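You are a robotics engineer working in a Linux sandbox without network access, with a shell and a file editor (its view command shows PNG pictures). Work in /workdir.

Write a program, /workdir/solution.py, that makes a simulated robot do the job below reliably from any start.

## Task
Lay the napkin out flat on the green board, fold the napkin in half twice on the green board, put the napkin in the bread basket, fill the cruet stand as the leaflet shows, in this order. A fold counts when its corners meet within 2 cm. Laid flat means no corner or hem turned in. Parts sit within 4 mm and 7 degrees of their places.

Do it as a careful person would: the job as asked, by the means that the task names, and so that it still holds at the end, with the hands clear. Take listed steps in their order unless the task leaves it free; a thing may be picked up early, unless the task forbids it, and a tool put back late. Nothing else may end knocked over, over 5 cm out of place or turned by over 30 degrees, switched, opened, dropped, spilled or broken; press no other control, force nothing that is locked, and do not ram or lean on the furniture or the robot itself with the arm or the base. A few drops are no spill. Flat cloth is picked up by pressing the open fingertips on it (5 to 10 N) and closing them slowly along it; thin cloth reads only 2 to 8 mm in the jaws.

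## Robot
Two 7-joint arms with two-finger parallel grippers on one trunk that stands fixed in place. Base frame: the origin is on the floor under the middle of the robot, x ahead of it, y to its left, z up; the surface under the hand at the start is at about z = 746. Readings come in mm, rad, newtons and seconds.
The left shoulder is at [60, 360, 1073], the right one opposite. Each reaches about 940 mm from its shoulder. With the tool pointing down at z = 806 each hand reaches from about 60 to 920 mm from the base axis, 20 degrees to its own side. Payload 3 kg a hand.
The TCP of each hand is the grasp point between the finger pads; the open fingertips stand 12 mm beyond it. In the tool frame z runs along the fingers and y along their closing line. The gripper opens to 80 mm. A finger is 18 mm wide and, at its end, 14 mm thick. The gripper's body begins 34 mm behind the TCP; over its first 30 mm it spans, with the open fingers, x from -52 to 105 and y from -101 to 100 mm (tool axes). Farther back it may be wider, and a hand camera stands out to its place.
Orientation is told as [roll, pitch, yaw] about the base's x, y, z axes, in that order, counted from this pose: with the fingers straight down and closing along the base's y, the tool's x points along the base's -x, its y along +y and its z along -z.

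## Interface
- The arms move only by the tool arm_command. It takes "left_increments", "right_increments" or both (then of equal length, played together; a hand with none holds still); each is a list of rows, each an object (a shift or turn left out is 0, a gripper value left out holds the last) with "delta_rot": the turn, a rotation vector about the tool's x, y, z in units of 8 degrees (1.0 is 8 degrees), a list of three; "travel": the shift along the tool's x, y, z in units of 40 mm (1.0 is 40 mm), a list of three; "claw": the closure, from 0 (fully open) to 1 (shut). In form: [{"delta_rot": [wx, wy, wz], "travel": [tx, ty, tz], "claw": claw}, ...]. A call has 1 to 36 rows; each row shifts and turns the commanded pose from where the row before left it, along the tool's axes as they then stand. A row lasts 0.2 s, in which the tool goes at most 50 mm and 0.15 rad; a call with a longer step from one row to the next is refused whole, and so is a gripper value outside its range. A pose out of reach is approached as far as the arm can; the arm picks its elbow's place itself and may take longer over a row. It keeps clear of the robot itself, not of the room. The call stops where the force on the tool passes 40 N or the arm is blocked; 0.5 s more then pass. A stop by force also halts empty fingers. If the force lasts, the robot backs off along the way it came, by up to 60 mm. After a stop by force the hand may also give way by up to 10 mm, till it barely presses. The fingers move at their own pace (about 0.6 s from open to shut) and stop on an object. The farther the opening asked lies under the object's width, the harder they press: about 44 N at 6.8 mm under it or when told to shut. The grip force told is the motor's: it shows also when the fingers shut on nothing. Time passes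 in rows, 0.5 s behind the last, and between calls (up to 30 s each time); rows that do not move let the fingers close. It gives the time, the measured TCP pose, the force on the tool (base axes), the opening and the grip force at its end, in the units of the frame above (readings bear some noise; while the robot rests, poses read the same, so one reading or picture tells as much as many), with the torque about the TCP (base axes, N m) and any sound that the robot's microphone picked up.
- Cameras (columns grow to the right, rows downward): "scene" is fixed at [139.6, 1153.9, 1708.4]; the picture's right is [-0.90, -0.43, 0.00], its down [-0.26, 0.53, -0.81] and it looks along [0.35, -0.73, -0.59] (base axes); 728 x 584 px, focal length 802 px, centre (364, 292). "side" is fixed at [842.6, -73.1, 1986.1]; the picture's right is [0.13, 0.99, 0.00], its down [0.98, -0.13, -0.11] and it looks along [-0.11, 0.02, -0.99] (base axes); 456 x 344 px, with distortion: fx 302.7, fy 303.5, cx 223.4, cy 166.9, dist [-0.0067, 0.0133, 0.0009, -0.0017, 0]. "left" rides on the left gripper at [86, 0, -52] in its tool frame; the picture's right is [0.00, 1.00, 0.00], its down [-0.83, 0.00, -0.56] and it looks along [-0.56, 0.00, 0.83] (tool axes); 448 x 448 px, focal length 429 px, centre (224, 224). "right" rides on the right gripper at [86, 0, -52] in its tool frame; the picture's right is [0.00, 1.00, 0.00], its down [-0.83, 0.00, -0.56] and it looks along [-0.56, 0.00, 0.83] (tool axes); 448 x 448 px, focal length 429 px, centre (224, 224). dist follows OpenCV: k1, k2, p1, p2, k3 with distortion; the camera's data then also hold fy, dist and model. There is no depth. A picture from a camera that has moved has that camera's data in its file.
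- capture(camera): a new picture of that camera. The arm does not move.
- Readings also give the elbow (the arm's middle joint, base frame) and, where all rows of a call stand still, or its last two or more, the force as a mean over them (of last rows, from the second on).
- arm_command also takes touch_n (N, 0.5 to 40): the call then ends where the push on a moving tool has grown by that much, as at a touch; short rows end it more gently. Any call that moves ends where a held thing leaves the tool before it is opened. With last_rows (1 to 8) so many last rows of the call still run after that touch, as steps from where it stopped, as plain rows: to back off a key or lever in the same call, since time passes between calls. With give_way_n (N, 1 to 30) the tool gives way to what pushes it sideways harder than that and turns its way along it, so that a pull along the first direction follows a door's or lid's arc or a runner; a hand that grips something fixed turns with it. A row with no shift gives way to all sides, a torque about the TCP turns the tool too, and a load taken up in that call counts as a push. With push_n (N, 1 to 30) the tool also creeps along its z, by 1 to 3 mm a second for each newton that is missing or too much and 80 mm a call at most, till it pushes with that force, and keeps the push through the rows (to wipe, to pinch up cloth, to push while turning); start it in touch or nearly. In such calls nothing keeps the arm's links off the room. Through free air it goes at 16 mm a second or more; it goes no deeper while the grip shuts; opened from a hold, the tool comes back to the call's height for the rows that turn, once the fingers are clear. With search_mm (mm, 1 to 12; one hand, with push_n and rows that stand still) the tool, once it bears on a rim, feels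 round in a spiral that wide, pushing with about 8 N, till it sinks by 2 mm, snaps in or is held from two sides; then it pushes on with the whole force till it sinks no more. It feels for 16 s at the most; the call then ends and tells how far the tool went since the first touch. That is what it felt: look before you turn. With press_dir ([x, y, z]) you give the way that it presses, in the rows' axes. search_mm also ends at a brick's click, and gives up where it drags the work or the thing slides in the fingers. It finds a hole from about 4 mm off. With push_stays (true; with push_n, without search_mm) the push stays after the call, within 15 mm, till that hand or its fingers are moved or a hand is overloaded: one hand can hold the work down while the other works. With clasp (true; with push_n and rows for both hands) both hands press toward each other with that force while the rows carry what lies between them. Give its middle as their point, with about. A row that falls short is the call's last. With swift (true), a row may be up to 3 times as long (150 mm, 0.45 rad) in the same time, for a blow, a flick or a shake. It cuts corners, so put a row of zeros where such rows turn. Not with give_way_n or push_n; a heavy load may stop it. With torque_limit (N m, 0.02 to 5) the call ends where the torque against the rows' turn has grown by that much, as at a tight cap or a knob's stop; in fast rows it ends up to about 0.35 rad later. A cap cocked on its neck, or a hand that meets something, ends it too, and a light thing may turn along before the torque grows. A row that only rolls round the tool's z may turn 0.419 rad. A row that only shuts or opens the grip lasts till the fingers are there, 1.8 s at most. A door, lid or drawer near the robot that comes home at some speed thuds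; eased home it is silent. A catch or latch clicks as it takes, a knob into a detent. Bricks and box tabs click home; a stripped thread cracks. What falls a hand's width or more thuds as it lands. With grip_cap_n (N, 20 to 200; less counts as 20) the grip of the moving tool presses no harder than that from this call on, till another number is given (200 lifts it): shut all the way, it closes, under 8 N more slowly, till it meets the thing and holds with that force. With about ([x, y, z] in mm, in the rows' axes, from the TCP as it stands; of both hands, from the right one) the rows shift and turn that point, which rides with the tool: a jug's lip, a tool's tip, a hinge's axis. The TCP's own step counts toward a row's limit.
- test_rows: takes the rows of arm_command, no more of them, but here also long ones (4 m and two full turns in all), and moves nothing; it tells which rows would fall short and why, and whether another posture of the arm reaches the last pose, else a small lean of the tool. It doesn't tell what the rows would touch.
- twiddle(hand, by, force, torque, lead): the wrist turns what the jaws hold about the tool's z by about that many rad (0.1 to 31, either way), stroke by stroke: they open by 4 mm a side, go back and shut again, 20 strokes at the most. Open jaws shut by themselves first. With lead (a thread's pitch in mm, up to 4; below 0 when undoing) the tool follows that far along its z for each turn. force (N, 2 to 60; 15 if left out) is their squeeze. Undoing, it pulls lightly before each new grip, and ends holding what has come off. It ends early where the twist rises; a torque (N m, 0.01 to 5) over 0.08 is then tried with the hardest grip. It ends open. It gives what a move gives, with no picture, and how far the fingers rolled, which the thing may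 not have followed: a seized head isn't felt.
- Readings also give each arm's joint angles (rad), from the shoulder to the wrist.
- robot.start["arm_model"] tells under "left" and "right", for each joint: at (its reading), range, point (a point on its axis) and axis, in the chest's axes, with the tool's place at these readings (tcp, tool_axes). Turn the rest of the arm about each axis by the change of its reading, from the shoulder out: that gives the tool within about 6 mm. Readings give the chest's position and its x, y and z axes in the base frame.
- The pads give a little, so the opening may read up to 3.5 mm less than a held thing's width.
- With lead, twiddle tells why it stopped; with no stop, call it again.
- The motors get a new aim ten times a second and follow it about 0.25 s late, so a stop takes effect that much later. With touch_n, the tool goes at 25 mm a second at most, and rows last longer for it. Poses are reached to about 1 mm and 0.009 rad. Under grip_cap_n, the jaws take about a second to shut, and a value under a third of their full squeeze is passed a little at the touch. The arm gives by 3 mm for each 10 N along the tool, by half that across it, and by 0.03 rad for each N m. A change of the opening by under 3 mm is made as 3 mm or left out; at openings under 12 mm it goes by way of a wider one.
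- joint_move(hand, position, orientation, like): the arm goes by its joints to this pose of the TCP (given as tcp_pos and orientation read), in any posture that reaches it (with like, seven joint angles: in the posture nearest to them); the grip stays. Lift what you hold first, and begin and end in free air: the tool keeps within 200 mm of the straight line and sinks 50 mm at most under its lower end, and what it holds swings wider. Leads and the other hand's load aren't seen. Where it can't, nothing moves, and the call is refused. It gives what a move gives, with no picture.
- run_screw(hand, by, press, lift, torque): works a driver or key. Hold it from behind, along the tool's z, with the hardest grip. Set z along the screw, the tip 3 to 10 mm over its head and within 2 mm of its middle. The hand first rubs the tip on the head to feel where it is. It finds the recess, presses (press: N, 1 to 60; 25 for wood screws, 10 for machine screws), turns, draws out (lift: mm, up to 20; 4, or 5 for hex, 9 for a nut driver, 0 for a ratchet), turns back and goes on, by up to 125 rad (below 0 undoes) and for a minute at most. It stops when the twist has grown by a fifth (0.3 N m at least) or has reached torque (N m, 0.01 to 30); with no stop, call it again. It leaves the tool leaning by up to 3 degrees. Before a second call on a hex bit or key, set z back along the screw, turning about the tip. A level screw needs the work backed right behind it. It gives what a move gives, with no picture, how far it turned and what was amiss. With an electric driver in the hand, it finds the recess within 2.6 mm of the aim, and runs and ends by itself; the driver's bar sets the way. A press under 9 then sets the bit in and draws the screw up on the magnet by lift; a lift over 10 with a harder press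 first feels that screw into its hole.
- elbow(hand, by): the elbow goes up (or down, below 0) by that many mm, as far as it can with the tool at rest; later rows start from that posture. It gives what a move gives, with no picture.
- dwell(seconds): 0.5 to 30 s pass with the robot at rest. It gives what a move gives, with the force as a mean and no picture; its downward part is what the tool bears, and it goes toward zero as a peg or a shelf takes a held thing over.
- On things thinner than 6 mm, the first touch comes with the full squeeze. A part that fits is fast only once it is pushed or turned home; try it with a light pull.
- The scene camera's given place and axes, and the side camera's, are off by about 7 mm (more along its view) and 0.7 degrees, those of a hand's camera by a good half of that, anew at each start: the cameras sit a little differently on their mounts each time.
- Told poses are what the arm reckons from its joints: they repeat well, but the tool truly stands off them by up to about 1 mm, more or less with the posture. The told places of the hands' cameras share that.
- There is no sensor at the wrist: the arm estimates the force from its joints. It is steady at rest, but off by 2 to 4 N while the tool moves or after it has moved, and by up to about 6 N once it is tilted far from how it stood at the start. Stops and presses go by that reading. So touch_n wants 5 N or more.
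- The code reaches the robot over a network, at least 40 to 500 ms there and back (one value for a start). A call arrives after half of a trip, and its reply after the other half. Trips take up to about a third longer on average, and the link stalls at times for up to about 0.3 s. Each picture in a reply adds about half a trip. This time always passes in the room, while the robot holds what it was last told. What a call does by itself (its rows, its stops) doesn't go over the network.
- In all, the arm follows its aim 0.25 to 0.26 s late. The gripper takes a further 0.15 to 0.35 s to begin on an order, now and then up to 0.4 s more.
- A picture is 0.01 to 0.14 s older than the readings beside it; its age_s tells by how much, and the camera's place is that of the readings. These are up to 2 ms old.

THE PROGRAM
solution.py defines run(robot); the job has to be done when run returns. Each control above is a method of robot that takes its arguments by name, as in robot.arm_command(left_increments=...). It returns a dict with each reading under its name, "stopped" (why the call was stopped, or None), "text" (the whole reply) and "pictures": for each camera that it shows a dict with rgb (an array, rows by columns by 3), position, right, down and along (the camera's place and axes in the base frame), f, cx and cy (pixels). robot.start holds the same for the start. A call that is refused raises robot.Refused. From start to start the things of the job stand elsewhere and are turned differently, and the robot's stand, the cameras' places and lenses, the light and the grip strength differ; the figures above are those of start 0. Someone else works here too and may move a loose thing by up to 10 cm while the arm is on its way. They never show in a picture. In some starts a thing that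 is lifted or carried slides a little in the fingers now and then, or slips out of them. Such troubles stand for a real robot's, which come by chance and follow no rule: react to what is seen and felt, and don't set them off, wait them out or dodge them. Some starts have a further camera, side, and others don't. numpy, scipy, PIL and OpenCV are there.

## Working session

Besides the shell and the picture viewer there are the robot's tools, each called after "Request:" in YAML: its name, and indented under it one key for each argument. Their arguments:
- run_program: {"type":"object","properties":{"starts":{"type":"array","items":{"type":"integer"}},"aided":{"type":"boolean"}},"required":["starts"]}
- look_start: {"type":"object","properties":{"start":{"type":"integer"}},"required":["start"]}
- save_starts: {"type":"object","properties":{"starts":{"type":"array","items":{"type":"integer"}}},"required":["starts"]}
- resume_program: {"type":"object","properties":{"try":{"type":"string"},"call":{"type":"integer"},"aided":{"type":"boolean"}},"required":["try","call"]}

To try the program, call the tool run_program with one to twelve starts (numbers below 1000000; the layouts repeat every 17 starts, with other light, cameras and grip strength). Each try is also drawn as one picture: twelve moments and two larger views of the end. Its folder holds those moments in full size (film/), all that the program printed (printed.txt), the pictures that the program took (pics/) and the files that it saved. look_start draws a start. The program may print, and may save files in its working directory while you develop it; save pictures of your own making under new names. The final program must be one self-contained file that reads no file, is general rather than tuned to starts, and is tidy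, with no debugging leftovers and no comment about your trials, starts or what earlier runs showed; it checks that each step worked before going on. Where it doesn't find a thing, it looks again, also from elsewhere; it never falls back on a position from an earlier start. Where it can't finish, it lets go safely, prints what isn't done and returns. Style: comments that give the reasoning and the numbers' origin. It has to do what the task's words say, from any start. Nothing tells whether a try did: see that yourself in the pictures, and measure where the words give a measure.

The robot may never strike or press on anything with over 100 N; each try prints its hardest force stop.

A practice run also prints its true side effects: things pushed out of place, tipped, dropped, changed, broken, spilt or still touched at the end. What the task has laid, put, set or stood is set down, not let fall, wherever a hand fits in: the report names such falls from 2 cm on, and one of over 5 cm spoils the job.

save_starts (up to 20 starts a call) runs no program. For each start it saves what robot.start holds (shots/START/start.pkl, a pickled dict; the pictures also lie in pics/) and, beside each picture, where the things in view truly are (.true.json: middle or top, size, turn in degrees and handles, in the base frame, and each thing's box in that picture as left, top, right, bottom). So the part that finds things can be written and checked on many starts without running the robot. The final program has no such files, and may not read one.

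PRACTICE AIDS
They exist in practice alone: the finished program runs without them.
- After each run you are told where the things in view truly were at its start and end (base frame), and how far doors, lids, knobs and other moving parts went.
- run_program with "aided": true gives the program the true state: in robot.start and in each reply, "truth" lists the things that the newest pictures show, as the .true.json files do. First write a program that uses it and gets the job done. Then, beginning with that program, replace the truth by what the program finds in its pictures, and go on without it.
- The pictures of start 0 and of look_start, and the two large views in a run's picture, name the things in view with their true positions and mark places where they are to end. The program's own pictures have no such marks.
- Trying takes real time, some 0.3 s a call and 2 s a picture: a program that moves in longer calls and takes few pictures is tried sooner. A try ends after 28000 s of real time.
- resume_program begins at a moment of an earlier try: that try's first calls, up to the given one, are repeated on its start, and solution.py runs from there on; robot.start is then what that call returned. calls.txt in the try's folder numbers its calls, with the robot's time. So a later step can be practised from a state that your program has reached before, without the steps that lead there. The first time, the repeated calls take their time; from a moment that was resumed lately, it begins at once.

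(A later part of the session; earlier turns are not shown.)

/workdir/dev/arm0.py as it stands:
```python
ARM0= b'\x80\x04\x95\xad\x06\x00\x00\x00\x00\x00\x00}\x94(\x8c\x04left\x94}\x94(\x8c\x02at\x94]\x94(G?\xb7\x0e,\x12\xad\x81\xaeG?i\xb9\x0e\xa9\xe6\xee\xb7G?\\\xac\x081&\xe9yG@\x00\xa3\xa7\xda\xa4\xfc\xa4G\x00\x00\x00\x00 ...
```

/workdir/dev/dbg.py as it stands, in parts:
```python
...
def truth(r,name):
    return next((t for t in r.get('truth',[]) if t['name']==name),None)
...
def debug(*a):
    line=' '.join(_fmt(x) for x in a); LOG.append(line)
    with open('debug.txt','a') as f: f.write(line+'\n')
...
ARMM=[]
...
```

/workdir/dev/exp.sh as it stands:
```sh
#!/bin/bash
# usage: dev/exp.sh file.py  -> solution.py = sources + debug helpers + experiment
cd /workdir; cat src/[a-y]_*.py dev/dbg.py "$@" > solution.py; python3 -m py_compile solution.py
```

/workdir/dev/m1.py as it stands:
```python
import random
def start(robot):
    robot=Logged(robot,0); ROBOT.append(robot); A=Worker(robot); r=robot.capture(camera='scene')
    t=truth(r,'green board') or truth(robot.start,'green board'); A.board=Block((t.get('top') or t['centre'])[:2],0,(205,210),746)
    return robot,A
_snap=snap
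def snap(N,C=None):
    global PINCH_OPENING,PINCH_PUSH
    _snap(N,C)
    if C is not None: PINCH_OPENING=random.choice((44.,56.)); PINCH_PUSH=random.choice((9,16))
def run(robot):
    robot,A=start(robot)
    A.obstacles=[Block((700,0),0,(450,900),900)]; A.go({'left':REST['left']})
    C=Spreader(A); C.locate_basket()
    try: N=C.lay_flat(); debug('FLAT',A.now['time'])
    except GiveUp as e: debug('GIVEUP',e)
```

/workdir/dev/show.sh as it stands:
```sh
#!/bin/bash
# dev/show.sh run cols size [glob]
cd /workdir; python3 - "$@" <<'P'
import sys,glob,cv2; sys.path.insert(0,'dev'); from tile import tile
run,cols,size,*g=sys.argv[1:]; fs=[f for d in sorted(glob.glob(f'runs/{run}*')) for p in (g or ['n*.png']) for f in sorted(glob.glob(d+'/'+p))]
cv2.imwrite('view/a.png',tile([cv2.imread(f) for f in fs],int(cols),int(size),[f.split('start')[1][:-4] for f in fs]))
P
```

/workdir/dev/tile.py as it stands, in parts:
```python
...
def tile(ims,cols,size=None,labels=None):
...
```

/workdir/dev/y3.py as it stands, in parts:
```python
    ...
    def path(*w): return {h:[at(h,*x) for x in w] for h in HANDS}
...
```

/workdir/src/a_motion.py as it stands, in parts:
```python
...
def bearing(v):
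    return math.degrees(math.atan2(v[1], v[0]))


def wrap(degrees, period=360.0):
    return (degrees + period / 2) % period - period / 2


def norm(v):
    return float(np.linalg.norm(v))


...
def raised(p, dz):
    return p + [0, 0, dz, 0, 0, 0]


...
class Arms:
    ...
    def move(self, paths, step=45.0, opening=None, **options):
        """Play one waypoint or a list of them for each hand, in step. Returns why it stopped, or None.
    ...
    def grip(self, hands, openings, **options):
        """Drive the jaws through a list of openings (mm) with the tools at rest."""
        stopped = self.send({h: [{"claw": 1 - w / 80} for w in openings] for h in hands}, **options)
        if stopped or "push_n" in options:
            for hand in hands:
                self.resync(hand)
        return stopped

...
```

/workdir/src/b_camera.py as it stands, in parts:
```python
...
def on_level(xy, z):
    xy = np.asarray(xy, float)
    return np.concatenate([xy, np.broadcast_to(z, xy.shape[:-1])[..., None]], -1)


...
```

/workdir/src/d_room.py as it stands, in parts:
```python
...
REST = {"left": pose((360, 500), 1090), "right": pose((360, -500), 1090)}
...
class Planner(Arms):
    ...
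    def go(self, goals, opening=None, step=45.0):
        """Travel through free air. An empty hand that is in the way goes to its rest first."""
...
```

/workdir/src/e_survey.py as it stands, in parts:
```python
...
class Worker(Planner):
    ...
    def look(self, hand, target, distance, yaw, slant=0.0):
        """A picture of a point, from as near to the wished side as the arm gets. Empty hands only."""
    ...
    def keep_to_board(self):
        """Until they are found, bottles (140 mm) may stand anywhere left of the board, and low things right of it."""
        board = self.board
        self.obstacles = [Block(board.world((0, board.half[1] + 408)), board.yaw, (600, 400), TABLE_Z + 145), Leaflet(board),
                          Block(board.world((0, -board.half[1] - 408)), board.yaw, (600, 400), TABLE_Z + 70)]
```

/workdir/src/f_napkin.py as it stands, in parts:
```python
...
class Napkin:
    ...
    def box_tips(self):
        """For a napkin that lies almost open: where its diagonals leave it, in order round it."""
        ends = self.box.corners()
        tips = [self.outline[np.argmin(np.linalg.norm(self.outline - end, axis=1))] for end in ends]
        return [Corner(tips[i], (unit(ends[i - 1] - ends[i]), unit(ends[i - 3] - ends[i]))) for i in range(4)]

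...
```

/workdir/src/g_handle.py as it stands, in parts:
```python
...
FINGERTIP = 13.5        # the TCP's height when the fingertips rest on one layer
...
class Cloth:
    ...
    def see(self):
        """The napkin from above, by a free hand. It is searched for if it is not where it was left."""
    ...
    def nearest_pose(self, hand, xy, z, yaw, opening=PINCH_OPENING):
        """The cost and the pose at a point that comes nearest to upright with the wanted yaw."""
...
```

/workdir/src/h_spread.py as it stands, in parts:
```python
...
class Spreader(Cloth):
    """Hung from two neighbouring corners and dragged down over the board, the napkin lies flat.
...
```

```bash
cd /workdir; cat > dev/pst.py <<'E'
import sys,glob,re,collections
st=collections.defaultdict(lambda:[0,0])
for d in sorted(sum([glob.glob(f'runs/{r}*') for r in sys.argv[1:]],[])):
    for l in open(d+'/debug.txt'):
        m=re.match(r'take (\d+) (\S+) \{(.*)',l)
        if m:
            for h in re.findall(r'(left|right):\[\[.*?\] (\S+) \[.*?\] (\S+)\]',m[3]):
                k=(m[1],m[2],'true' if float(h[1])>.6 else 'fold'); st[k][0]+=float(h[2])>.5; st[k][1]+=1
for k in sorted(st): print(k,st[k])
E
python3 dev/pst.py 070; for s in 4 8; do echo == $s; grep -v "snap" runs/070_start$s/debug.txt | grep -v "^play stopped in row .* the force on the tool ch" | sed -E 's/ -?0\.00 -?0\.00\]/]/g' | cut -c1-170; done
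```

```text
('44', '16', 'fold') [13, 13]
('44', '16', 'true') [25, 28]
('44', '9', 'fold') [7, 7]
('44', '9', 'true') [15, 18]
('56', '16', 'fold') [8, 8]
('56', '16', 'true') [19, 20]
('56', '9', 'fold') [13, 13]
('56', '9', 'true') [19, 20]
== 4
basket [847 -408] -0.38 [124 124]
t 13.3 area 0.30 [] [[0.74 0] [0.73 1] [0.50 None] [0.45 None]] [202 235] [63 48]
take 56 16 {right:[[527 -514] 0.74 [501 -479 754 37] 3.0]}
trail right [495 -440 776 0.00]
t 48 area 0.27 [right] [[0.82 2] [0.58 None] [0.58 None] [0.47 None]] [170 274] [86 58]
take 56 9 {left:[[461 -93] 0.82 [456 -136 760 -5.8] 2.00]}
span 249 0.00 [2.00 3.0]
span 351 5.3 [2.00 3.0]
lay 1 {right:[395 -296 764 0.00] left:[395 45 764 0.00]}
t 92 area 0.30 [left] [[0.88 1] [0.57 None]] [193 330] [117 86]
take 56 9 {right:[[557 -113] 0.88 [514 -116 760 93] 2.30]}
span 188 0.50 [2.00 2.00]
span 205 3.7 [2.00 2.00]
lay -1 {left:[670 22.3 764 -45] right:[670 -172 764 45]}
play no clear way [] {left:[545 12.4 1076 -45 0.00 -0.16] right:[547 -192 1076 46 -0.20 0.20]}
t 129 area 0.35 [] [[0.58 None] [0.56 None] [0.54 None] [0.49 None]] [174 317] [59 37]
take 56 9 {right:[[467 -256] 0.54 [493 -222 760 -38] 2.00]}
trail right [495 -440 776 0.00]
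t 164 area 0.29 [right] [[0.81 1] [0.55 None] [0.50 None] [0.49 None]] [180 274] [79 63]
take 44 16 {left:[[346 -160] 0.81 [369 -189 760 38] 2.60]}
span 242 1.20 [2.60 2.00]
span 293 6.9 [2.60 2.00]
lay -1 {right:[670 -238 764 45] left:[670 45 764 -45]}
play no clear way [] {left:[544 56 1074 -45 0.08 -0.08] right:[546 -236 1075 45 -0.04 0.04]}
t 209 area 0.35 [] [[0.73 0] [0.58 None] [0.54 None] [0.47 None]] [138 376] [65 44]
take 44 16 {left:[[633 18.0] 0.58 [600 0.82 760 -62] 2.60] right:[[606 -310] 0.73 [590 -276 754 25.1] 11.6]}
span 239 -2.50 [2.60 2.00]
span 299 2.60 [2.60 2.00]
span 305 6.2 [2.60 2.00]
lay -1 {left:[670 45 764 -45] right:[670 -250 764 45]}
play no clear way [] {left:[545 62 1076 -45 -0.08 -0.24] right:[546 -243 1076 45 -0.36 0.04]}
t 254 area 0.36 [] [[0.75 0] [0.63 2] [0.58 None] [0.57 None]] [149 386] [73 51]
take 44 16 {left:[[626 23.1] 0.63 [591 11.7 760 -72] 1.70] right:[[573 -273] 0.75 [557 -239 760 36] 2.30]}
span 230 0.10 [1.70 2.30]
span 267 4.1 [1.70 2.30]
lay -1 {left:[670 45 764 -45] right:[670 -212 764 60]}
play no clear way [] {left:[545 43 1076 -45] right:[545 -224 1077 60 -0.26 0.01]}
t 296 area 0.27 [] [[0.82 0] [0.62 0] [0.54 None] [0.53 None]] [119 346] [43 26.7]
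take 56 9 {left:[[565 62] 0.34 [524 47 760 -61] 5.0] right:[[582 -247] 0.82 [561 -209 760 28.9] 2.30]}
t 323 area 0.16 [right] [[0.53 None] [0.41 None] [0.34 None]] [121 215] [47 32]
take 44 16 {left:[[457 86] 0.53 [485 62 760 49] 2.30]}
span 238 0.60 [2.00 2.30]
span 288 5.7 [2.00 2.30]
lay -1 {right:[670 -233 764 45] left:[670 45 764 -45]}
play no clear way [] {left:[544 54 1077 -45 0.20 0.04] right:[544 -234 1076 45 0.24 0.08]}
t 366 area 0.40 [] [[0.66 0] [0.58 None] [0.48 None] [0.47 None]] [201 343] [83 63]
take 56 16 {right:[[408 -160] 0.66 [450 -149 760 -75] 10.6]}
trail right [495 -440 776 0.00]
t 401 area 0.21 [right] [[0.73 1] [0.64 0] [0.48 None] [0.42 None]] [168 210] [68 53]
take 56 16 {left:[[461 -184] 0.38 [445 -224 760 -22.7] 6.3]}
play no clear way [] {left:[433 -249 780 -22.3 -0.50 -2.27] right:[495 -439 776 -0.23 -0.23 -0.11]}
t 436 area 0.32 [] [[0.62 2] [0.50 None] [0.49 None] [0.43 None]] [172 296] [69 46]
take 44 16 {right:[[384 -200] 0.62 [411 -225 760 47] 2.60]}
trail right [495 -440 776 180]
t 469 area 0.27 [right] [[0.89 0] [0.48 None] [0.47 None] [0.42 None]] [162 258] [68 43]
take 56 16 {left:[[434 -138] 0.89 [460 -173 760 37] 2.60]}
span 241 -1.30 [2.60 2.30]
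span 258 6.2 [2.60 3.0]
lay -1 {right:[670 -203 764 200] left:[670 45 764 -45]}
play no clear way [] {left:[544 40 1076 -45 0.12 -0.28] right:[547 -219 1076 199 -0.20 0.23]}
t 508 area 0.31 [] [[0.51 None] [0.51 None] [0.48 None] [0.43 None]] [155 341] [95 73]
take 44 16 {right:[[538 -265] 0.51 [558 -234 760 -33] 2.30]}
trail right [495 -440 776 0.00]
GIVEUP the napkin does not lie flat
== 8
basket [928 -401] -3.6 [123 122]
t 12.6 area 0.30 [] [[0.72 1] [0.67 0] [0.51 None] [0.47 None]] [235 197] [80 53]
take 44 16 {right:[[627 -549] 0.67 [603 -520 754 39] 2.10]}
trail right [595 -440 776 0.00]
t 47 area 0.31 [right] [[0.84 2] [0.74 1] [0.54 None] [0.41 None]] [154 340] [68 49]
take 44 9 {left:[[543 -128] 0.74 [579 -137 760 -103] 2.20]}
span 270 -0.60 [1.90 1.60]
span 333 4.0 [2.40 1.60]
  !! 29 row 10 (right hand): the force on the tool passed its limit at 40 N  [] sw [7 10]
t 90 area 0.26 [] [[0.75 1] [0.68 0] [0.58 None] [0.39 None]] [135 332] [58 46]
take 44 9 {left:[[712 68] 0.75 [672 55 760 -43] 3.6] right:[[755 -192] 0.68 [718 -192 760 91] 2.90]}
t 119 area 0.25 [] [[0.62 1] [0.47 None] [0.43 None] [0.35 None]] [128 335] [71 55]
take 56 9 {right:[[704 68] 0.62 [662 59 760 111] 3.4]}
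trail right [595 -440 776 15.0]
t 151 area 0.20 [right] [[0.58 None] [0.58 None] [0.44 None]] [113 305] [47 33]
take 44 16 {left:[[593 -79] 0.44 [586 -115 760 -10.6] 2.10]}
span 270 -1.30 [2.10 3.8]
span 367 5.1 [2.10 3.8]
lay 1 {right:[545 -312 764 15.0] left:[545 45 764 0.00]}
play no clear way [] {left:[694 93 1077 -45 0.28 0.12] right:[697 -274 1076 100 -0.01 0.06]}
t 192 area 0.27 [] [[0.60 1] [0.50 None] [0.50 None] [0.48 None]] [116 388] [43 31]
take 44 9 {right:[[584 -97] 0.60 [622 -94 760 -75] 2.90]}
trail right [595 -440 776 15.0]
t 227 area 0.13 [right] [[0.57 None] [0.49 None] [0.35 None]] [126 204] [58 48]
  !! 86 row 3 (left hand): the force on the tool passed its limit at 40 N  [] sw [16 -1]
  !! 87 row 11 (left hand): the force on the tool passed its limit at 40 N  [] sw [16 -1]
take 56 9 {left:[[690 -226] 0.35 [648 -218 760 -101 -4.5 -23.6] 2.40]}
span 228 -0.10 [4.6 2.70]
span 458 0.20 [4.6 2.70]
lay 1 {right:[545 -403 764 15.0] left:[545 45 764 0.00]}
play no clear way [] {left:[695 137 1076 -45 -0.20 0.04] right:[691 -321 1076 60 0.38 -0.02]}
  !! 93 row 10 (left hand): the force on the tool passed its limit at 40 N  [] sw [-1 4]
t 274 area 0.15 [] [[0.54 None] [0.48 None] [0.42 None] [0.41 None]] [126 192] [39 33]
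take 44 9 {right:[[612 -342] 0.48 [648 -334 754 -77] 4.3]}
trail right [595 -440 776 0.00]
t 311 area 0.19 [right] [[0.79 2] [0.48 None] [0.45 None] [0.44 None]] [159 200] [59 39]
t 329 area 0.32 [] [[0.80 2] [0.53 None] [0.51 None] [0.47 None]] [170 306] [62 44]
take 56 9 {right:[[567 -177] 0.80 [570 -220 760 3.7] 2.10]}
trail right [595 -440 776 180]
t 365 area 0.27 [right] [[0.48 None] [0.45 None] [0.36 None]] [143 342] [77 65]
take 56 9 {left:[[682 -176] 0.48 [639 -184 760 -79 1.48 -7.9] 12.8]}
span 239 0.30 [12.9 2.10]
span 300 3.0 [12.9 2.40]
  !! 139 row 6 (left hand): the held thing left the tool [] sw [4 7]
play stopped in row 6 (left hand): the held thing left the tool;  [left] {left:[695 72 1077 -45 0.28 0.12] right:[698 -254 1076 200 -0.20 0.05]}
span 325 1.80 [0.00 2.10]
trail right [595 -440 776 180]
t 405 area 0.28 [right] [[0.74 1] [0.49 None] [0.43 None] [0.27 None]] [151 363] [77 65]
take 56 16 {left:[[513 -218] 0.74 [560 -223 760 -71] 2.50]}
span 225 6.9 [3.4 2.20]
span 226 6.7 [3.4 2.20]
t 445 area 0.23 [] [[0.58 None] [0.51 None] [0.51 None] [0.42 None]] [128 343] [64 46]
take 56 9 {right:[[779 53] 0.51 [735 45 760 118] 6.8]}
trail right [595 -440 776 30]
t 474 area 0.12 [right] [[0.61 0] [0.52 None] [0.48 None] [0.44 None]] [122 193] [72 60]
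  !! 170  [left (row 23: the arm would meet the other arm; short by 5.0 mm a] sw [8 -6]
take stopped the left hand fell short by 116 mm {left:[550 -213 760 34]}
  !! 171  [left (row 2: the arm would meet the other arm; short by 9.0 mm an] sw [8 -6]
GIVEUP the napkin does not lie flat
```

```bash
cd /workdir && cat > dev/log.sh <<'E'
#!/bin/bash
cd /workdir; for d in runs/$1*; do echo "== $d"; grep -v "snap\|^basket\|^play stopped in row .* the force on the tool ch" $d/debug.txt | sed -E 's/ -?0\.00 -?0\.00\]/]/g; s/ None\]/]/g; s/the force on the tool passed its limit at/FORCE/; s/^(span [0-9]+ \S+).*/\1/' | awk '/^span/{s=s" "$2"/"$3;next}{if(s)print "span"s;s="";print}' | cut -c1-${2:-150}; done
E
for s in 13 5 35; do dev/log.sh 070_start$s 140 | sed '/runs\/070_start5[0-9]/q'; done
```

```text
== runs/070_start13
t 11.2 area 0.33 [] [[0.78 1] [0.75 1] [0.66 0] [0.46]] [229 224] [55 46]
take 56 9 {right:[[619 -323] 0.75 [597 -286 754 30] 2.10]}
trail right [495 -290 776 0.00]
t 45 area 0.34 [right] [[0.56] [0.50] [0.45] [0.43]] [240 217] [55 60]
take 56 9 {left:[[415 -66] 0.50 [447 -101 760 -112 -3.1 -7.4] 3.3]}
span 170/23.6 174/1.30 178/5.1
t 86 area 0.32 [] [[0.58] [0.58] [0.47] [0.40]] [172 272] [53 36]
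take 56 16 {right:[[509 -31] 0.58 [540 -2.01 760 -47] 3.9]}
trail right [495 -290 776 -0.00]
t 118 area 0.23 [right] [[0.87 1] [0.83 1] [0.52]] [164 219] [17.2 49]
take 56 9 {left:[[530 -29.0] 0.87 [500 -61 760 -52] 11.7]}
span 213/-0.50 246/6.1
lay -1 {right:[720 -43 764 45] left:[720 193 764 -60]}
t 164 area 0.42 [] [[0.75 1] [0.74 2] [0.50] [0.44]] [214 288] [87 58]
take 44 16 {right:[[534 178] 0.74 [565 157 760 56] 2.10]}
trail right [495 -290 776 180]
t 196 area 0.46 [right] [[0.89 0] [0.57] [0.51] [0.49]] [196 391] [79 73]
take 56 9 {left:[[483 104] 0.89 [483 61 760 -0.31] 0.00]}
play None [left] {left:[482 34 781 0.00 -0.29 0.00]}
t 217 area 0.44 [right] [[0.71 0] [0.49] [0.49] [0.47]] [196 347] [64 64]
take 44 16 {left:[[484 87] 0.71 [487 50 760 3.9] 1.80]}
span 289/-0.80 391/5.1
lay 1 {right:[445 -186 764 180] left:[445 195 764 0.00]}
t 257 area 0.43 [left] [[0.55] [0.50] [0.49] [0.42]] [239 318] [150 120]
take 44 9 {right:[[630 15.6] 0.50 [593 16.5 760 89] 2.40]}
span 221/3.0 237/7.1
lay -1 {left:[720 188 764 -45] right:[720 -38 764 45]}
t 300 area 0.56 [] [[0.62 0] [0.61 2] [0.54] [0.47]] [236 451] [144 114]
take 44 16 {left:[[741 -94] 0.54 [726 -60 760 -167] 2.10] right:[[447 -109] 0.61 [473 -83 760 -46] 2.10]}
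span 232/1.50 250/5.0
lay -1 {left:[720 195 764 -60] right:[720 -45 764 45]}
t 348 area 0.93 [] [[0.89 0] [0.76 1] [0.73 2] [0.41]] [332 337] [57 26.6]
take 44 16 {left:[[445 270] 0.89 [476 246 760 72 2.47 7.6] 1.80] right:[[431 -59] 0.76 [458 -35 760 -48] 2.10]}
span 239/-0.80 282/4.5
lay 1 {left:[445 195 764 75] right:[445 -77 764 -45]}
t 395 area 0.97 [] [[0.89 0] [0.76 1] [0.74 2] [0.58]] [335 336] [20.6 5.5]
take 56 16 {left:[[405 209] 0.89 [436 179 760 -134] 1.80] right:[[407 -121] 0.76 [435 -89 760 -41] 2.10]}
span 229/0.70 246/6.7
lay 1 {left:[445 193 764 -135] right:[445 -43 764 -45]}
t 439 area 0.98 [] [[0.91 0] [0.78 1] [0.77 2] [0.58]] [337 336] [18.3 8.0]
take 56 9 {left:[[397 245] 0.91 [426 214 760 -137 5.8 5.5] 2.40] right:[[396 -88] 0.78 [425 -57 760 -43] 2.10]}
span 232/0.40 241/5.7
lay 1 {left:[445 191 764 -135] right:[445 -41 764 -45]}
t 484 area 0.96 [] [[0.77 2] [0.70 1] [0.60 0] [0.58]] [328 334] [23.5 6.0]
take 44 9 {left:[[720 -86] 0.77 [694 -60 760 -135] 0.00] right:[[395 -89] 0.70 [421 -63 760 -44] 2.10]}
play None [left] {left:[679 -45 779 -135 -0.08 0.49] right:[435 -48 780 -45 -0.36 0.04]}
t 507 area 0.81 [right] [[0.63 0] [0.62 0] [0.54] [0.51]] [335 338] [138 90]
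take 44 16 {left:[[402 227] 0.63 [430 203 760 49] 0.00]}
play None [left] {left:[447 190 778 49 -0.48 -0.11]}
GIVEUP the napkin does not lie flat
== runs/070_start5
t 11.3 area 0.36 [] [[0.70 1] [0.58] [0.52] [0.51]] [238 245] [95 66]
take 44 16 {right:[[451 -285] 0.70 [458 -322 754 10.8] 2.10]}
trail right [495 -440 776 180]
t 47 area 0.29 [right] [[0.61 1] [0.45] [0.44] [0.40]] [180 294] [70 51]
take 56 9 {left:[[506 -88] 0.45 [481 -123 760 -36] 2.90]}
span 265/1.60 311/4.5
lay -1 {right:[720 -256 764 200] left:[720 45 764 -45]}
play no clear way [] {left:[597 65 1076 -45 -0.36 -0.04] right:[594 -246 1075 200 0.28 -0.26]}
t 90 area 0.40 [] [[0.93 0] [0.58] [0.55] [0.41]] [297 242] [117 83]
take 44 16 {right:[[686 -65] 0.93 [652 -80 760 113] 2.00]}
trail right [495 -440 776 -0.00]
t 122 area 0.33 [right] [[0.87 2] [0.55] [0.53]] [152 341] [61 38]
take 56 16 {left:[[474 -36] 0.87 [480 -79 760 -162] 2.20]}
span 304/2.40 365/4.1
lay 1 {right:[445 -310 764 0.00] left:[445 45 764 -165]}
t 160 area 0.37 [left] [[0.77 1] [0.39]] [206 321] [139 111]
take 56 9 {right:[[661 -117] 0.77 [618 -117 760 89] 3.0]}
t 183 area 0.37 [left] [[0.67 1] [0.38]] [206 321] [140 112]
take 44 16 {right:[[658 -118] 0.67 [629 -115 760 86] 2.30]}
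span 226/5.6 244/10.8
lay -1 {left:[720 42 764 -210] right:[720 -192 764 45]}
t 228 area 1.00 [] [[0.87 0] [0.79 1] [0.56] [0.52]] [340 338] [32 8.5]
take 56 16 {left:[[448 75] 0.52 [479 45 760 -134] 2.20] right:[[432 -235] 0.87 [463 -205 760 -46] 2.10]}
span 214/3.4 223/9.2
lay 1 {left:[445 31 764 -135] right:[445 -181 764 -45]}
t 275 area 1.00 [] [[0.92 0] [0.80 1] [0.75 2] [0.58]] [338 339] [24.0 4.8]
take 56 9 {left:[[395 88] 0.58 [427 59 760 -132] 2.10] right:[[395 -235] 0.92 [425 -204 760 -43] 2.10]}
span 227/4.3 244/7.9
lay 1 {left:[445 42 764 -135] right:[445 -192 764 -45]}
t 324 area 1.01 [] [[0.92 0] [0.80 1] [0.76 2] [0.58]] [342 339] [22.8 10.9]
take 44 16 {left:[[397 83] 0.58 [424 58 760 -132] 2.10] right:[[398 -237] 0.92 [424 -211 760 -46] 2.00]}
span 243/5.2 255/6.7
lay 1 {left:[445 45 764 -135] right:[445 -200 764 -45]}
t 370 area 1.00 [] [[0.81 1] [0.77 2] [0.72 0] [0.58]] [338 340] [20.0 6.1]
take 56 16 {left:[[734 95] 0.77 [703 65 760 -47 -5.5 5.8] 2.00] right:[[725 -236] 0.81 [696 -205 760 44] 2.30]}
span 237/3.7 252/5.6
lay -1 {left:[720 45 764 -45] right:[720 -197 764 45]}
play no clear way [] {left:[594 34 1077 -45 0.08 -0.08] right:[594 -218 1076 45 -0.04 0.36]}
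t 412 area 0.34 [] [[0.66 0] [0.56] [0.51] [0.50]] [128 344] [31 18.3]
take 44 16 {left:[[543 64] 0.56 [570 39 760 -133] 2.10] right:[[517 -270] 0.66 [543 -244 760 -44] 0.00]}
play None [right] {left:[585 25.7 778 -133 -0.57 0.14] right:[557 -229 777 -45 0.77 0.21]}
t 439 area 0.23 [left] [[0.53] [0.50] [0.47] [0.34]] [127 245] [32 25.2]
take 44 16 {right:[[618 -256] 0.53 [595 -227 760 38] 2.20]}
span 235/2.40 240/6.2
lay -1 {left:[720 40 764 -213] right:[720 -190 764 45]}
t 486 area 0.81 [] [[0.90 0] [0.69 1] [0.47] [0.47]] [333 331] [50 55]
take 44 16 {left:[[498 89] 0.47 [522 61 760 -140 6.1 5.2] 2.00] right:[[454 -217] 0.90 [482 -193 760 -49] 2.00]}
span 227/2.40 247/7.7
lay 1 {left:[445 44 764 -135] right:[445 -194 764 -45]}
t 535 area 0.98 [] [[0.82 0] [0.79 1] [0.57] [0.50]] [337 337] [26.0 10.0]
unwind left [360 500 1090 0.00] [-0.45 -0.71 0.01 2.67 0.01 1.18 -0.45] [0.60 -0.20 -0.40 -0.17 0.17 -0.29]
take 44 9 {left:[[419 103] 0.50 [448 79 760 60 4.0 6.9] 2.10] right:[[396 -224] 0.82 [423 -198 760 -45] 2.00]}
span 241/2.50 275/7.1
lay 1 {left:[445 45 764 60] right:[445 -220 764 -45]}
GIVEUP the napkin does not lie flat
== runs/070_start35
t 16.2 area 0.35 [] [[0.81 1] [0.46] [0.46] [0.43]] [234 236] [69 57]
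take 44 16 {right:[[392 -252] 0.81 [416 -280 754 39] 2.20]}
trail right [495 -390 776 180]
t 53 area 0.37 [right] [[0.74 0] [0.62 1] [0.58] [0.51]] [212 285] [54 45]
take 56 16 {left:[[579 -135] 0.74 [551 -168 760 -50] 3.2]}
span 205/2.60 262/8.4
lay -1 {right:[720 -157 764 200] left:[720 95 764 -60]}
t 101 area 0.87 [] [[0.88 1] [0.84 2] [0.42] [0.36]] [331 333] [65 50]
take 44 9 {left:[[503 182] 0.88 [534 154 760 75 2.07 7.7] 2.20] right:[[426 -139] 0.84 [457 -119 760 -56] 0.00]}
play None [right] {left:[554 149 781 75 1.74 7.6] right:[475 -107 781 -57 -0.89 -0.10]}
t 129 area 0.67 [left] [[0.66 0] [0.58] [0.47] [0.44]] [324 328] [109 110]
take 44 16 {right:[[434 -124] 0.58 [466 -106 760 -61] 2.20]}
span 243/5.3 252/9.7
lay -1 {left:[720 95 764 0.00] right:[720 -147 764 45]}
t 181 area 0.69 [] [[0.81 1] [0.74 1] [0.48] [0.39]] [295 311] [28.8 32]
take 44 16 {left:[[466 133] 0.74 [488 104 760 -143] 2.20] right:[[462 -183] 0.81 [483 -152 760 -35] 2.20]}
span 226/2.30 239/6.8
lay 1 {left:[445 89 764 -135] right:[445 -139 764 -45]}
t 230 area 0.96 [] [[0.87 1] [0.84 1] [0.75 2] [0.58]] [333 330] [17.1 14.5]
take 56 16 {left:[[725 154] 0.87 [696 122 760 -43 -17.5 16.4] 2.50] right:[[734 -169] 0.75 [700 -142 760 51] 0.00]}
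  !! 79 row 3 (right hand): the held thing left the tool [] sw [11 -1]
play stopped in row 3 (right hand): the held thing left the tool; [right] {left:[671 109 776 -44 -17.1 15.9] right:[678 -126 775 52 -0.29 0.
t 255 area 0.73 [left] [[0.84 1] [0.68 1] [0.52]] [350 328] [162 112]
take 44 9 {right:[[402 141] 0.68 [425 112 760 38 6.3 4.9] 2.20]}
span 223/20.7 224/18.6
lay -1 {left:[720 82 764 -45] right:[720 -132 764 213]}
t 306 area 0.70 [] [[0.89 1] [0.75 2] [0.40] [0.35]] [289 324] [40 43]
take 44 16 {left:[[502 175] 0.75 [528 143 760 68 3.0 7.4] 2.20] right:[[444 -147] 0.89 [471 -123 760 -48] 2.20]}
span 243/3.3 277/8.1
lay 1 {left:[445 95 764 65] right:[445 -172 764 -45]}
t 358 area 0.97 [] [[0.89 1] [0.84 2] [0.71 1] [0.71 1]] [332 338] [18.3 8.0]
FLAT 358
```

```bash
cd /workdir && for s in 10 16 27; do dev/log.sh 070_start$s 190 | grep -B2 -A1 "FORCE\|unwind\|would meet" | cut -c1-170; done; grep -c "no clear way" runs/070*/debug.txt
```

```text
== runs/070_start10
t 12.6 area 0.27 [] [[0.82 1] [0.66 0] [0.51] [0.49]] [221 190] [50 36]
  !! 11 row 4 (right hand): FORCE 40 N  [] sw [4 7]
  !! 12 row 6 (right hand): FORCE 40 N  [] sw [4 6]
take 56 9 {right:[[303 -282] 0.82 [328 -317 754 36 -12.9 -9.5] 27.7]}
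play None [right] {right:[335 -325 780 37 -12.2 -9.7]}
t 33 area 0.26 [] [[0.67 0] [0.53] [0.53] [0.45]] [212 185] [50 36]
  !! 20 row 3 (right hand): FORCE 40 N  [] sw [4 0]
take 44 16 {right:[[437 -468] 0.67 [424 -433 754 20.5] 3.6]}
--
play stopped in row 3 (right hand): the held thing left the tool; [right] {right:[419 -414 773 20.9 0.04 0.38]}
t 53 area 0.25 [] [[0.69 0] [0.53] [0.52] [0.50]] [196 200] [58 41]
  !! 28 row 5 (right hand): FORCE 40 N  [] sw [4 0]
take 56 9 {right:[[443 -460] 0.69 [416 -426 754 38] 5.5]}
--
lay -1 {right:[620 -166 764 45] left:[620 95 764 -60]}
play no clear way [] {left:[496 93 1076 -60 -0.18 0.09] right:[495 -178 1076 45 0.20 0.20]}
  !! 132 row 12 (left hand): FORCE 40 N  [] sw [2 0]
t 382 area 0.25 [] [[0.69 0] [0.53] [0.39] [0.37]] [120 338] [53 37]
== runs/070_start16
t 13.2 area 0.26 [] [[0.57] [0.52] [0.51] [0.48]] [222 178] [46 26.3]
unwind right [360 -500 1090 0.00] [-0.43 -0.71 -0.00 2.67 0.00 1.18 -0.44] [-0.10 0.10 0.10 0.00 0.11 0.11]
take 56 9 {right:[[450 -285] 0.57 [493 -285 754 -91] 2.50]}
--
lay -1 {right:[770 -136 764 105] left:[770 195 764 -45]}
t 461 area 0.45 [] [[0.82 1] [0.47] [0.31]] [295 319] [190 157]
  !! 151 row 8 (right hand): FORCE 41 N  [] sw [8 9]
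take 56 16 {left:[[562 18.8] 0.82 [605 24.7 760 -82] 18.4] right:[[780 -153] 0.31 [799 -112 760 137] 49]}
--
trail left [545 210 776 -180 15.6 15.6]
play no clear way [] {left:[494 195 765 -180 -0.06 -0.23]}
  !! 171 row 11 (left hand): FORCE 40 N  [] sw [7 3]
t 556 area 0.24 [] [[0.65 0] [0.51] [0.50] [0.45]] [404 109] [71 55]
== runs/070_start27
t 12.7 area 0.26 [] [[0.82 1] [0.67 0] [0.51] [0.49]] [221 190] [51 36]
  !! 10 row 4 (right hand): FORCE 40 N  [] sw [12 14]
  !! 11 row 4 (right hand): FORCE 40 N  [] sw [12 13]
take 44 9 {right:[[291 -275] 0.82 [313 -305 754 36 -12.9 -9.5] 28.9]}
runs/070_start10/debug.txt:4
runs/070_start13/debug.txt:0
runs/070_start16/debug.txt:1
runs/070_start27/debug.txt:3
runs/070_start35/debug.txt:0
runs/070_start4/debug.txt:7
runs/070_start5/debug.txt:2
runs/070_start8/debug.txt:2
```

```bash
cd /workdir && grep -A0 "snap" runs/070_start5/debug.txt | cut -c1-120 | sed -n '6,18p'; grep "snap" runs/070_start13/debug.txt | cut -c1-120 | tail -7;  python3 - <<'P'
import sys,glob,cv2; sys.path.insert(0,'dev'); from tile import tile
fs=sorted(glob.glob('runs/070_start5/n*.png'))[6:10]+sorted(glob.glob('runs/070_start13/n*.png'))[-5:-1]+sorted(glob.glob('runs/070_start35/n*.png'))[-1:]
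cv2.imwrite('view/a.png',tile([cv2.imread(f) for f in fs],3,440,[f.split('start')[1][:-4] for f in fs]))
P
```

```text
--
  snap 4 open [[475 -30 750] [568 -195 777] [510 -449 749] [484 -236 747]] 785
--
  snap 5 open [[457 62 746] [658 -112 748] [471 -331 742] [600 -114 747]] 774
--
  snap 6 open [[457 62 746] [655 -114 751] [471 -330 742] [598 -118 747]] 774
--
  snap 7 open [[765 93 748] [760 -225 750] [431 -229 748] [461 77 763]] 763
--
  snap 8 open [[711 118 749] [721 -207 750] [397 -229 750] [404 90 766]] 766
--
  snap 9 open [[721 113 749] [729 -212 750] [397 -232 748] [410 86 757]] 757
--
  snap 8 open [[421 -195 741] [636 10.0 747] [440 195 746] [604 12.0 747]] 764
  snap 9 open [[451 -105 747] [743 -68 747] [752 237 747] [733 -58 747]] 767
  snap 10 open [[759 -83 747] [714 216 747] [449 268 749] [438 -58 753]] 763
  snap 11 open [[736 -127 747] [730 194 747] [410 209 747] [415 -122 754]] 759
  snap 12 open [[722 -102 748] [726 218 747] [400 244 747] [402 -88 754]] 759
  snap 13 open [[725 -90 749] [696 221 747] [405 230 747] [404 -91 754]] 758
  snap 14 open [[714 -80 747] [696 220 747] [404 229 747] [430 -62 760]] 781
```

View /workdir/view/a.png

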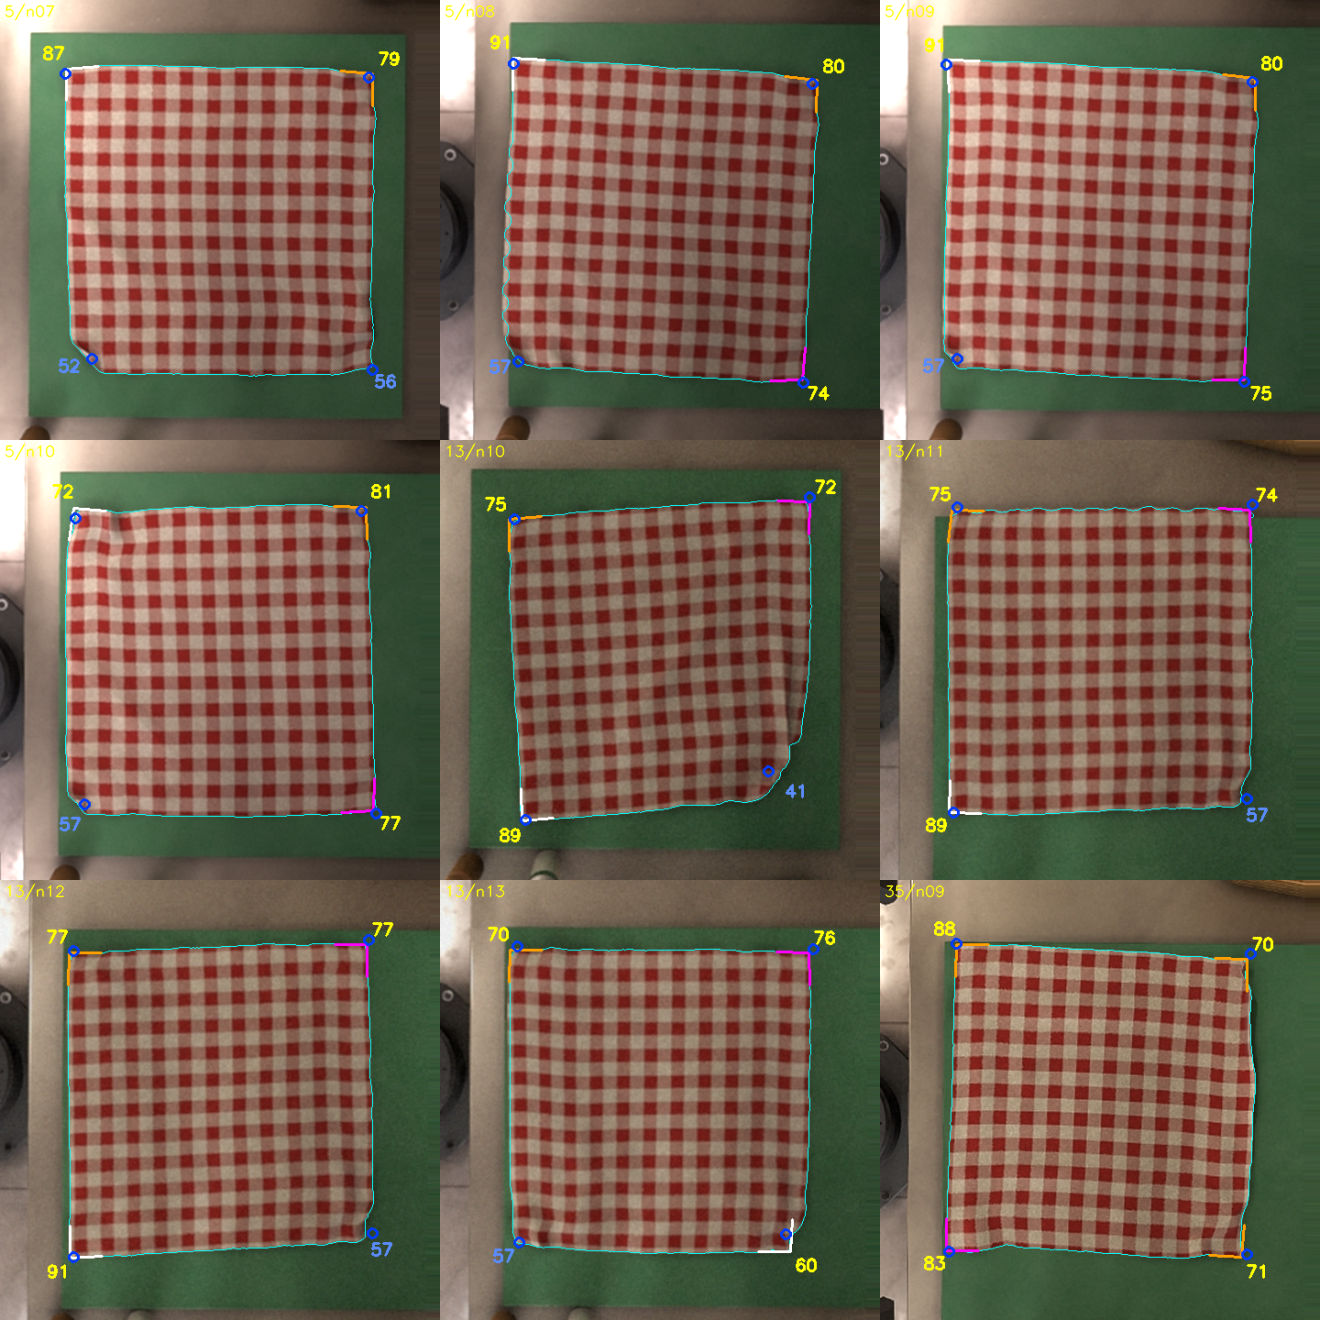

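```bash
cd /workdir && awk '$2>226 && $2<229' runs/070_start5/calls.txt; sed -n 7,13p runs/070_start10/calls.txt; cat > dev/m3.py <<'E'
def side(A,c,tag):
    with contextlib.suppress(GiveUp):
        v=A.look('right',on_level(c.tip+c.inward*15,750),200,wrap(bearing(c.inward)+90-45,180)+45,50)
        cv2.imwrite('c_%s.png'%tag,v.rgb[110:330,114:334,::-1])
    t=truth(ROBOT[0].capture(camera='scene'),'napkin'); debug(tag,np.array(t['own_corners']),t['lies_open'],t['top_z'])
def stroke(A,C,c,h,push,far):
    out=-c.inward
    best=min((C.nearest_pose(h,c.tip,746+FINGERTIP+2,wrap(bearing(out),180)+k,0) for k in (-180,0,180)),key=lambda f:f[0])[1]
    at=lambda d,dz=0:best+np.r_[out*d,dz,0,0,0]
    A.go({h:at(-70,40)},0); A.move({h:at(-70)},12)
    if push: A.grip([h],[0]*4,push_n=push); A.move({h:A.aim[h]+np.r_[out*(70+far),0,0,0,0]},5,push_n=push)
    else: A.move({h:at(far)},6); A.grip([h],[0]*8,push_n=15)
    A.move({h:raised(A.aim[h],50)},20)
def run(robot):
    ARMM.append(pickle.loads(ARM0)); robot,A=start(robot); A.keep_to_board(); A.obstacles.pop(); C=Spreader(A); C.place=A.board.centre
    N=C.see(); snap(N,N.corners); c=min(N.box_tips(),key=lambda c:norm(c.tip-(445,90))); side(A,c,'a0')
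    stroke(A,C,c,'left',0,-5); A.go({'left':REST['left']}); side(A,c,'a1')
    stroke(A,C,c,'left',0,8); A.go({'left':REST['left']}); side(A,c,'a2')
    stroke(A,C,c,'left',2,25); A.go({'left':REST['left']}); side(A,c,'a3')
    N=C.see(); snap(N,N.corners)
E
sed -n 1,4p dev/m1.py > dev/m0.py; dev/exp.sh dev/arm0.py dev/m0.py dev/m3.py
```

```text
84 228.5 s arm_command
85 228.7 s capture
7 12.6 s arm_command
8 12.6 s capture
9 19.4 s arm_command
10 20.7 s arm_command
11 22.0 s arm_command
12 23.6 s arm_command
13 24.8 s arm_command
```

Request:
resume_program:
  try: "070_start5"
  call: 85
  aided: true

```text
start 5: the program crashed; ended at 229 s after 1 calls; force stops 0; side effects: none; picture: runs/071_start5/film.png
truly, at the start (base frame, mm): napkin middle [533.0, -399.0, 755.0], its own corners [[599.0, -341.0, 741.0], [636.0, -435.0, 742.0], [475.0, -535.0, 741.0], [452.0, -281.0, 742.0]], 38% lying open; green board top [595.0, -60.0, 746.0], turned 90.0 degrees; bread basket top [843.0, -439.0, 745.0], turned -100.0 degrees; cruet stand middle [727.0, 287.0, 796.0], turned -85.0 degrees; oil cruet middle [497.0, 211.0, 810.0], turned 88.0 degrees; chilli oil bottle middle [605.0, 260.0, 789.0], turned 158.0 degrees; vinegar cruet middle [721.0, 442.0, 810.0], turned -142.0 degrees; salt shaker middle [466.0, 275.0, 773.0], turned 173.0 degrees; toothpick holder middle [398.0, 177.0, 771.0], turned -162.0 degrees; pepper shaker middle [563.0, 457.0, 773.0], turned -13.0 degrees; bread basket middle [843.0, -439.0, 760.0], turned -100.0 degrees
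truly, at the end (base frame, mm): napkin middle [599.0, -65.0, 747.0], its own corners [[765.0, 93.0, 748.0], [760.0, -225.0, 750.0], [431.0, -229.0, 748.0], [461.0, 77.0, 763.0]], 99% lying open; green board top [595.0, -60.0, 746.0], turned 90.0 degrees; bread basket top [843.0, -439.0, 745.0], turned -100.0 degrees; cruet stand middle [727.0, 287.0, 796.0], turned -85.0 degrees; oil cruet middle [497.0, 211.0, 810.0], turned 88.0 degrees; chilli oil bottle middle [605.0, 260.0, 789.0], turned 158.0 degrees; vinegar cruet middle [721.0, 442.0, 810.0], turned -142.0 degrees; salt shaker middle [466.0, 275.0, 773.0], turned 173.0 degrees; toothpick holder middle [398.0, 177.0, 771.0], turned -162.0 degrees; pepper shaker middle [563.0, 457.0, 773.0], turned -13.0 degrees
Traceback (most recent call last):
  File "solution.py", line 1753, in run
    ARMM.append(pickle.loads(ARM0)); robot,A=start(robot); A.keep_to_board(); A.obstacles.pop(); C=Spreader(A); C.place=A.board.centre
                                     ^^^^^^^
TypeError: cannot unpack non-iterable NoneType object
```

```bash
cd /workdir && sed -n 1,5p dev/m1.py > dev/m0.py; tail -2 dev/m0.py; dev/exp.sh dev/arm0.py dev/m0.py dev/m3.py
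```

```text
    t=truth(r,'green board') or truth(robot.start,'green board'); A.board=Block((t.get('top') or t['centre'])[:2],0,(205,210),746)
    return robot,A
```

Request:
resume_program:
  try: "070_start5"
  call: 85
  aided: true

```text
start 5: the program ran to its end; ended at 338 s after 43 calls; force stops 1, the hardest at 40 N; side effects: none; picture: runs/072_start5/film.png
truly, at the start (base frame, mm): napkin middle [533.0, -399.0, 755.0], its own corners [[599.0, -341.0, 741.0], [636.0, -435.0, 742.0], [475.0, -535.0, 741.0], [452.0, -281.0, 742.0]], 38% lying open; green board top [595.0, -60.0, 746.0], turned 90.0 degrees; bread basket top [843.0, -439.0, 745.0], turned -100.0 degrees; cruet stand middle [727.0, 287.0, 796.0], turned -85.0 degrees; oil cruet middle [497.0, 211.0, 810.0], turned 88.0 degrees; chilli oil bottle middle [605.0, 260.0, 789.0], turned 158.0 degrees; vinegar cruet middle [721.0, 442.0, 810.0], turned -142.0 degrees; salt shaker middle [466.0, 275.0, 773.0], turned 173.0 degrees; toothpick holder middle [398.0, 177.0, 771.0], turned -162.0 degrees; pepper shaker middle [563.0, 457.0, 773.0], turned -13.0 degrees; bread basket middle [843.0, -439.0, 760.0], turned -100.0 degrees
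truly, at the end (base frame, mm): napkin middle [451.0, 69.0, 740.0], its own corners [[644.0, 162.0, 742.0], [557.0, -100.0, 750.0], [347.0, -31.0, 631.0], [386.0, 166.0, 758.0]], 65% lying open; green board top [595.0, -60.0, 746.0], turned 90.0 degrees; bread basket top [843.0, -439.0, 745.0], turned -100.0 degrees; cruet stand middle [727.0, 287.0, 796.0], turned -85.0 degrees; oil cruet middle [497.0, 211.0, 810.0], turned 88.0 degrees; chilli oil bottle middle [605.0, 260.0, 789.0], turned 158.0 degrees; vinegar cruet middle [721.0, 442.0, 810.0], turned -142.0 degrees; salt shaker middle [466.0, 275.0, 773.0], turned 173.0 degrees; toothpick holder middle [398.0, 177.0, 771.0], turned -162.0 degrees; pepper shaker middle [563.0, 457.0, 773.0], turned -13.0 degrees
```

```bash
cd /workdir; cat runs/072*/debug.txt; dev/show.sh 072 3 400 'c_*.png' 'n*.png'
```

```text
  snap 1 open [[765 93 748] [760 -225 750] [431 -229 748] [461 77 763]] 763
a0 [[765 93 748] [760 -225 750] [431 -229 748] [461 77 763]] 0.99 763
  !! 10 row 4 (left hand): the force on the tool passed its limit at 40 N  [] sw [-1 1]
a1 [[725 130 748] [714 -185 750] [385 -187 748] [416 121 763]] 0.97 763
a2 [[674 180 741] [658 -137 750] [333 -134 733] [380 161 758]] 0.93 762
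a3 [[644 162 742] [557 -100 750] [347 -31 631] [386 166 758]] 0.65 768
  snap 2 open [[644 162 742] [557 -100 750] [347 -31 631] [386 166 758]] 768
  snap 3 open [[644 162 742] [557 -100 750] [347 -31 631] [386 166 758]] 768
```

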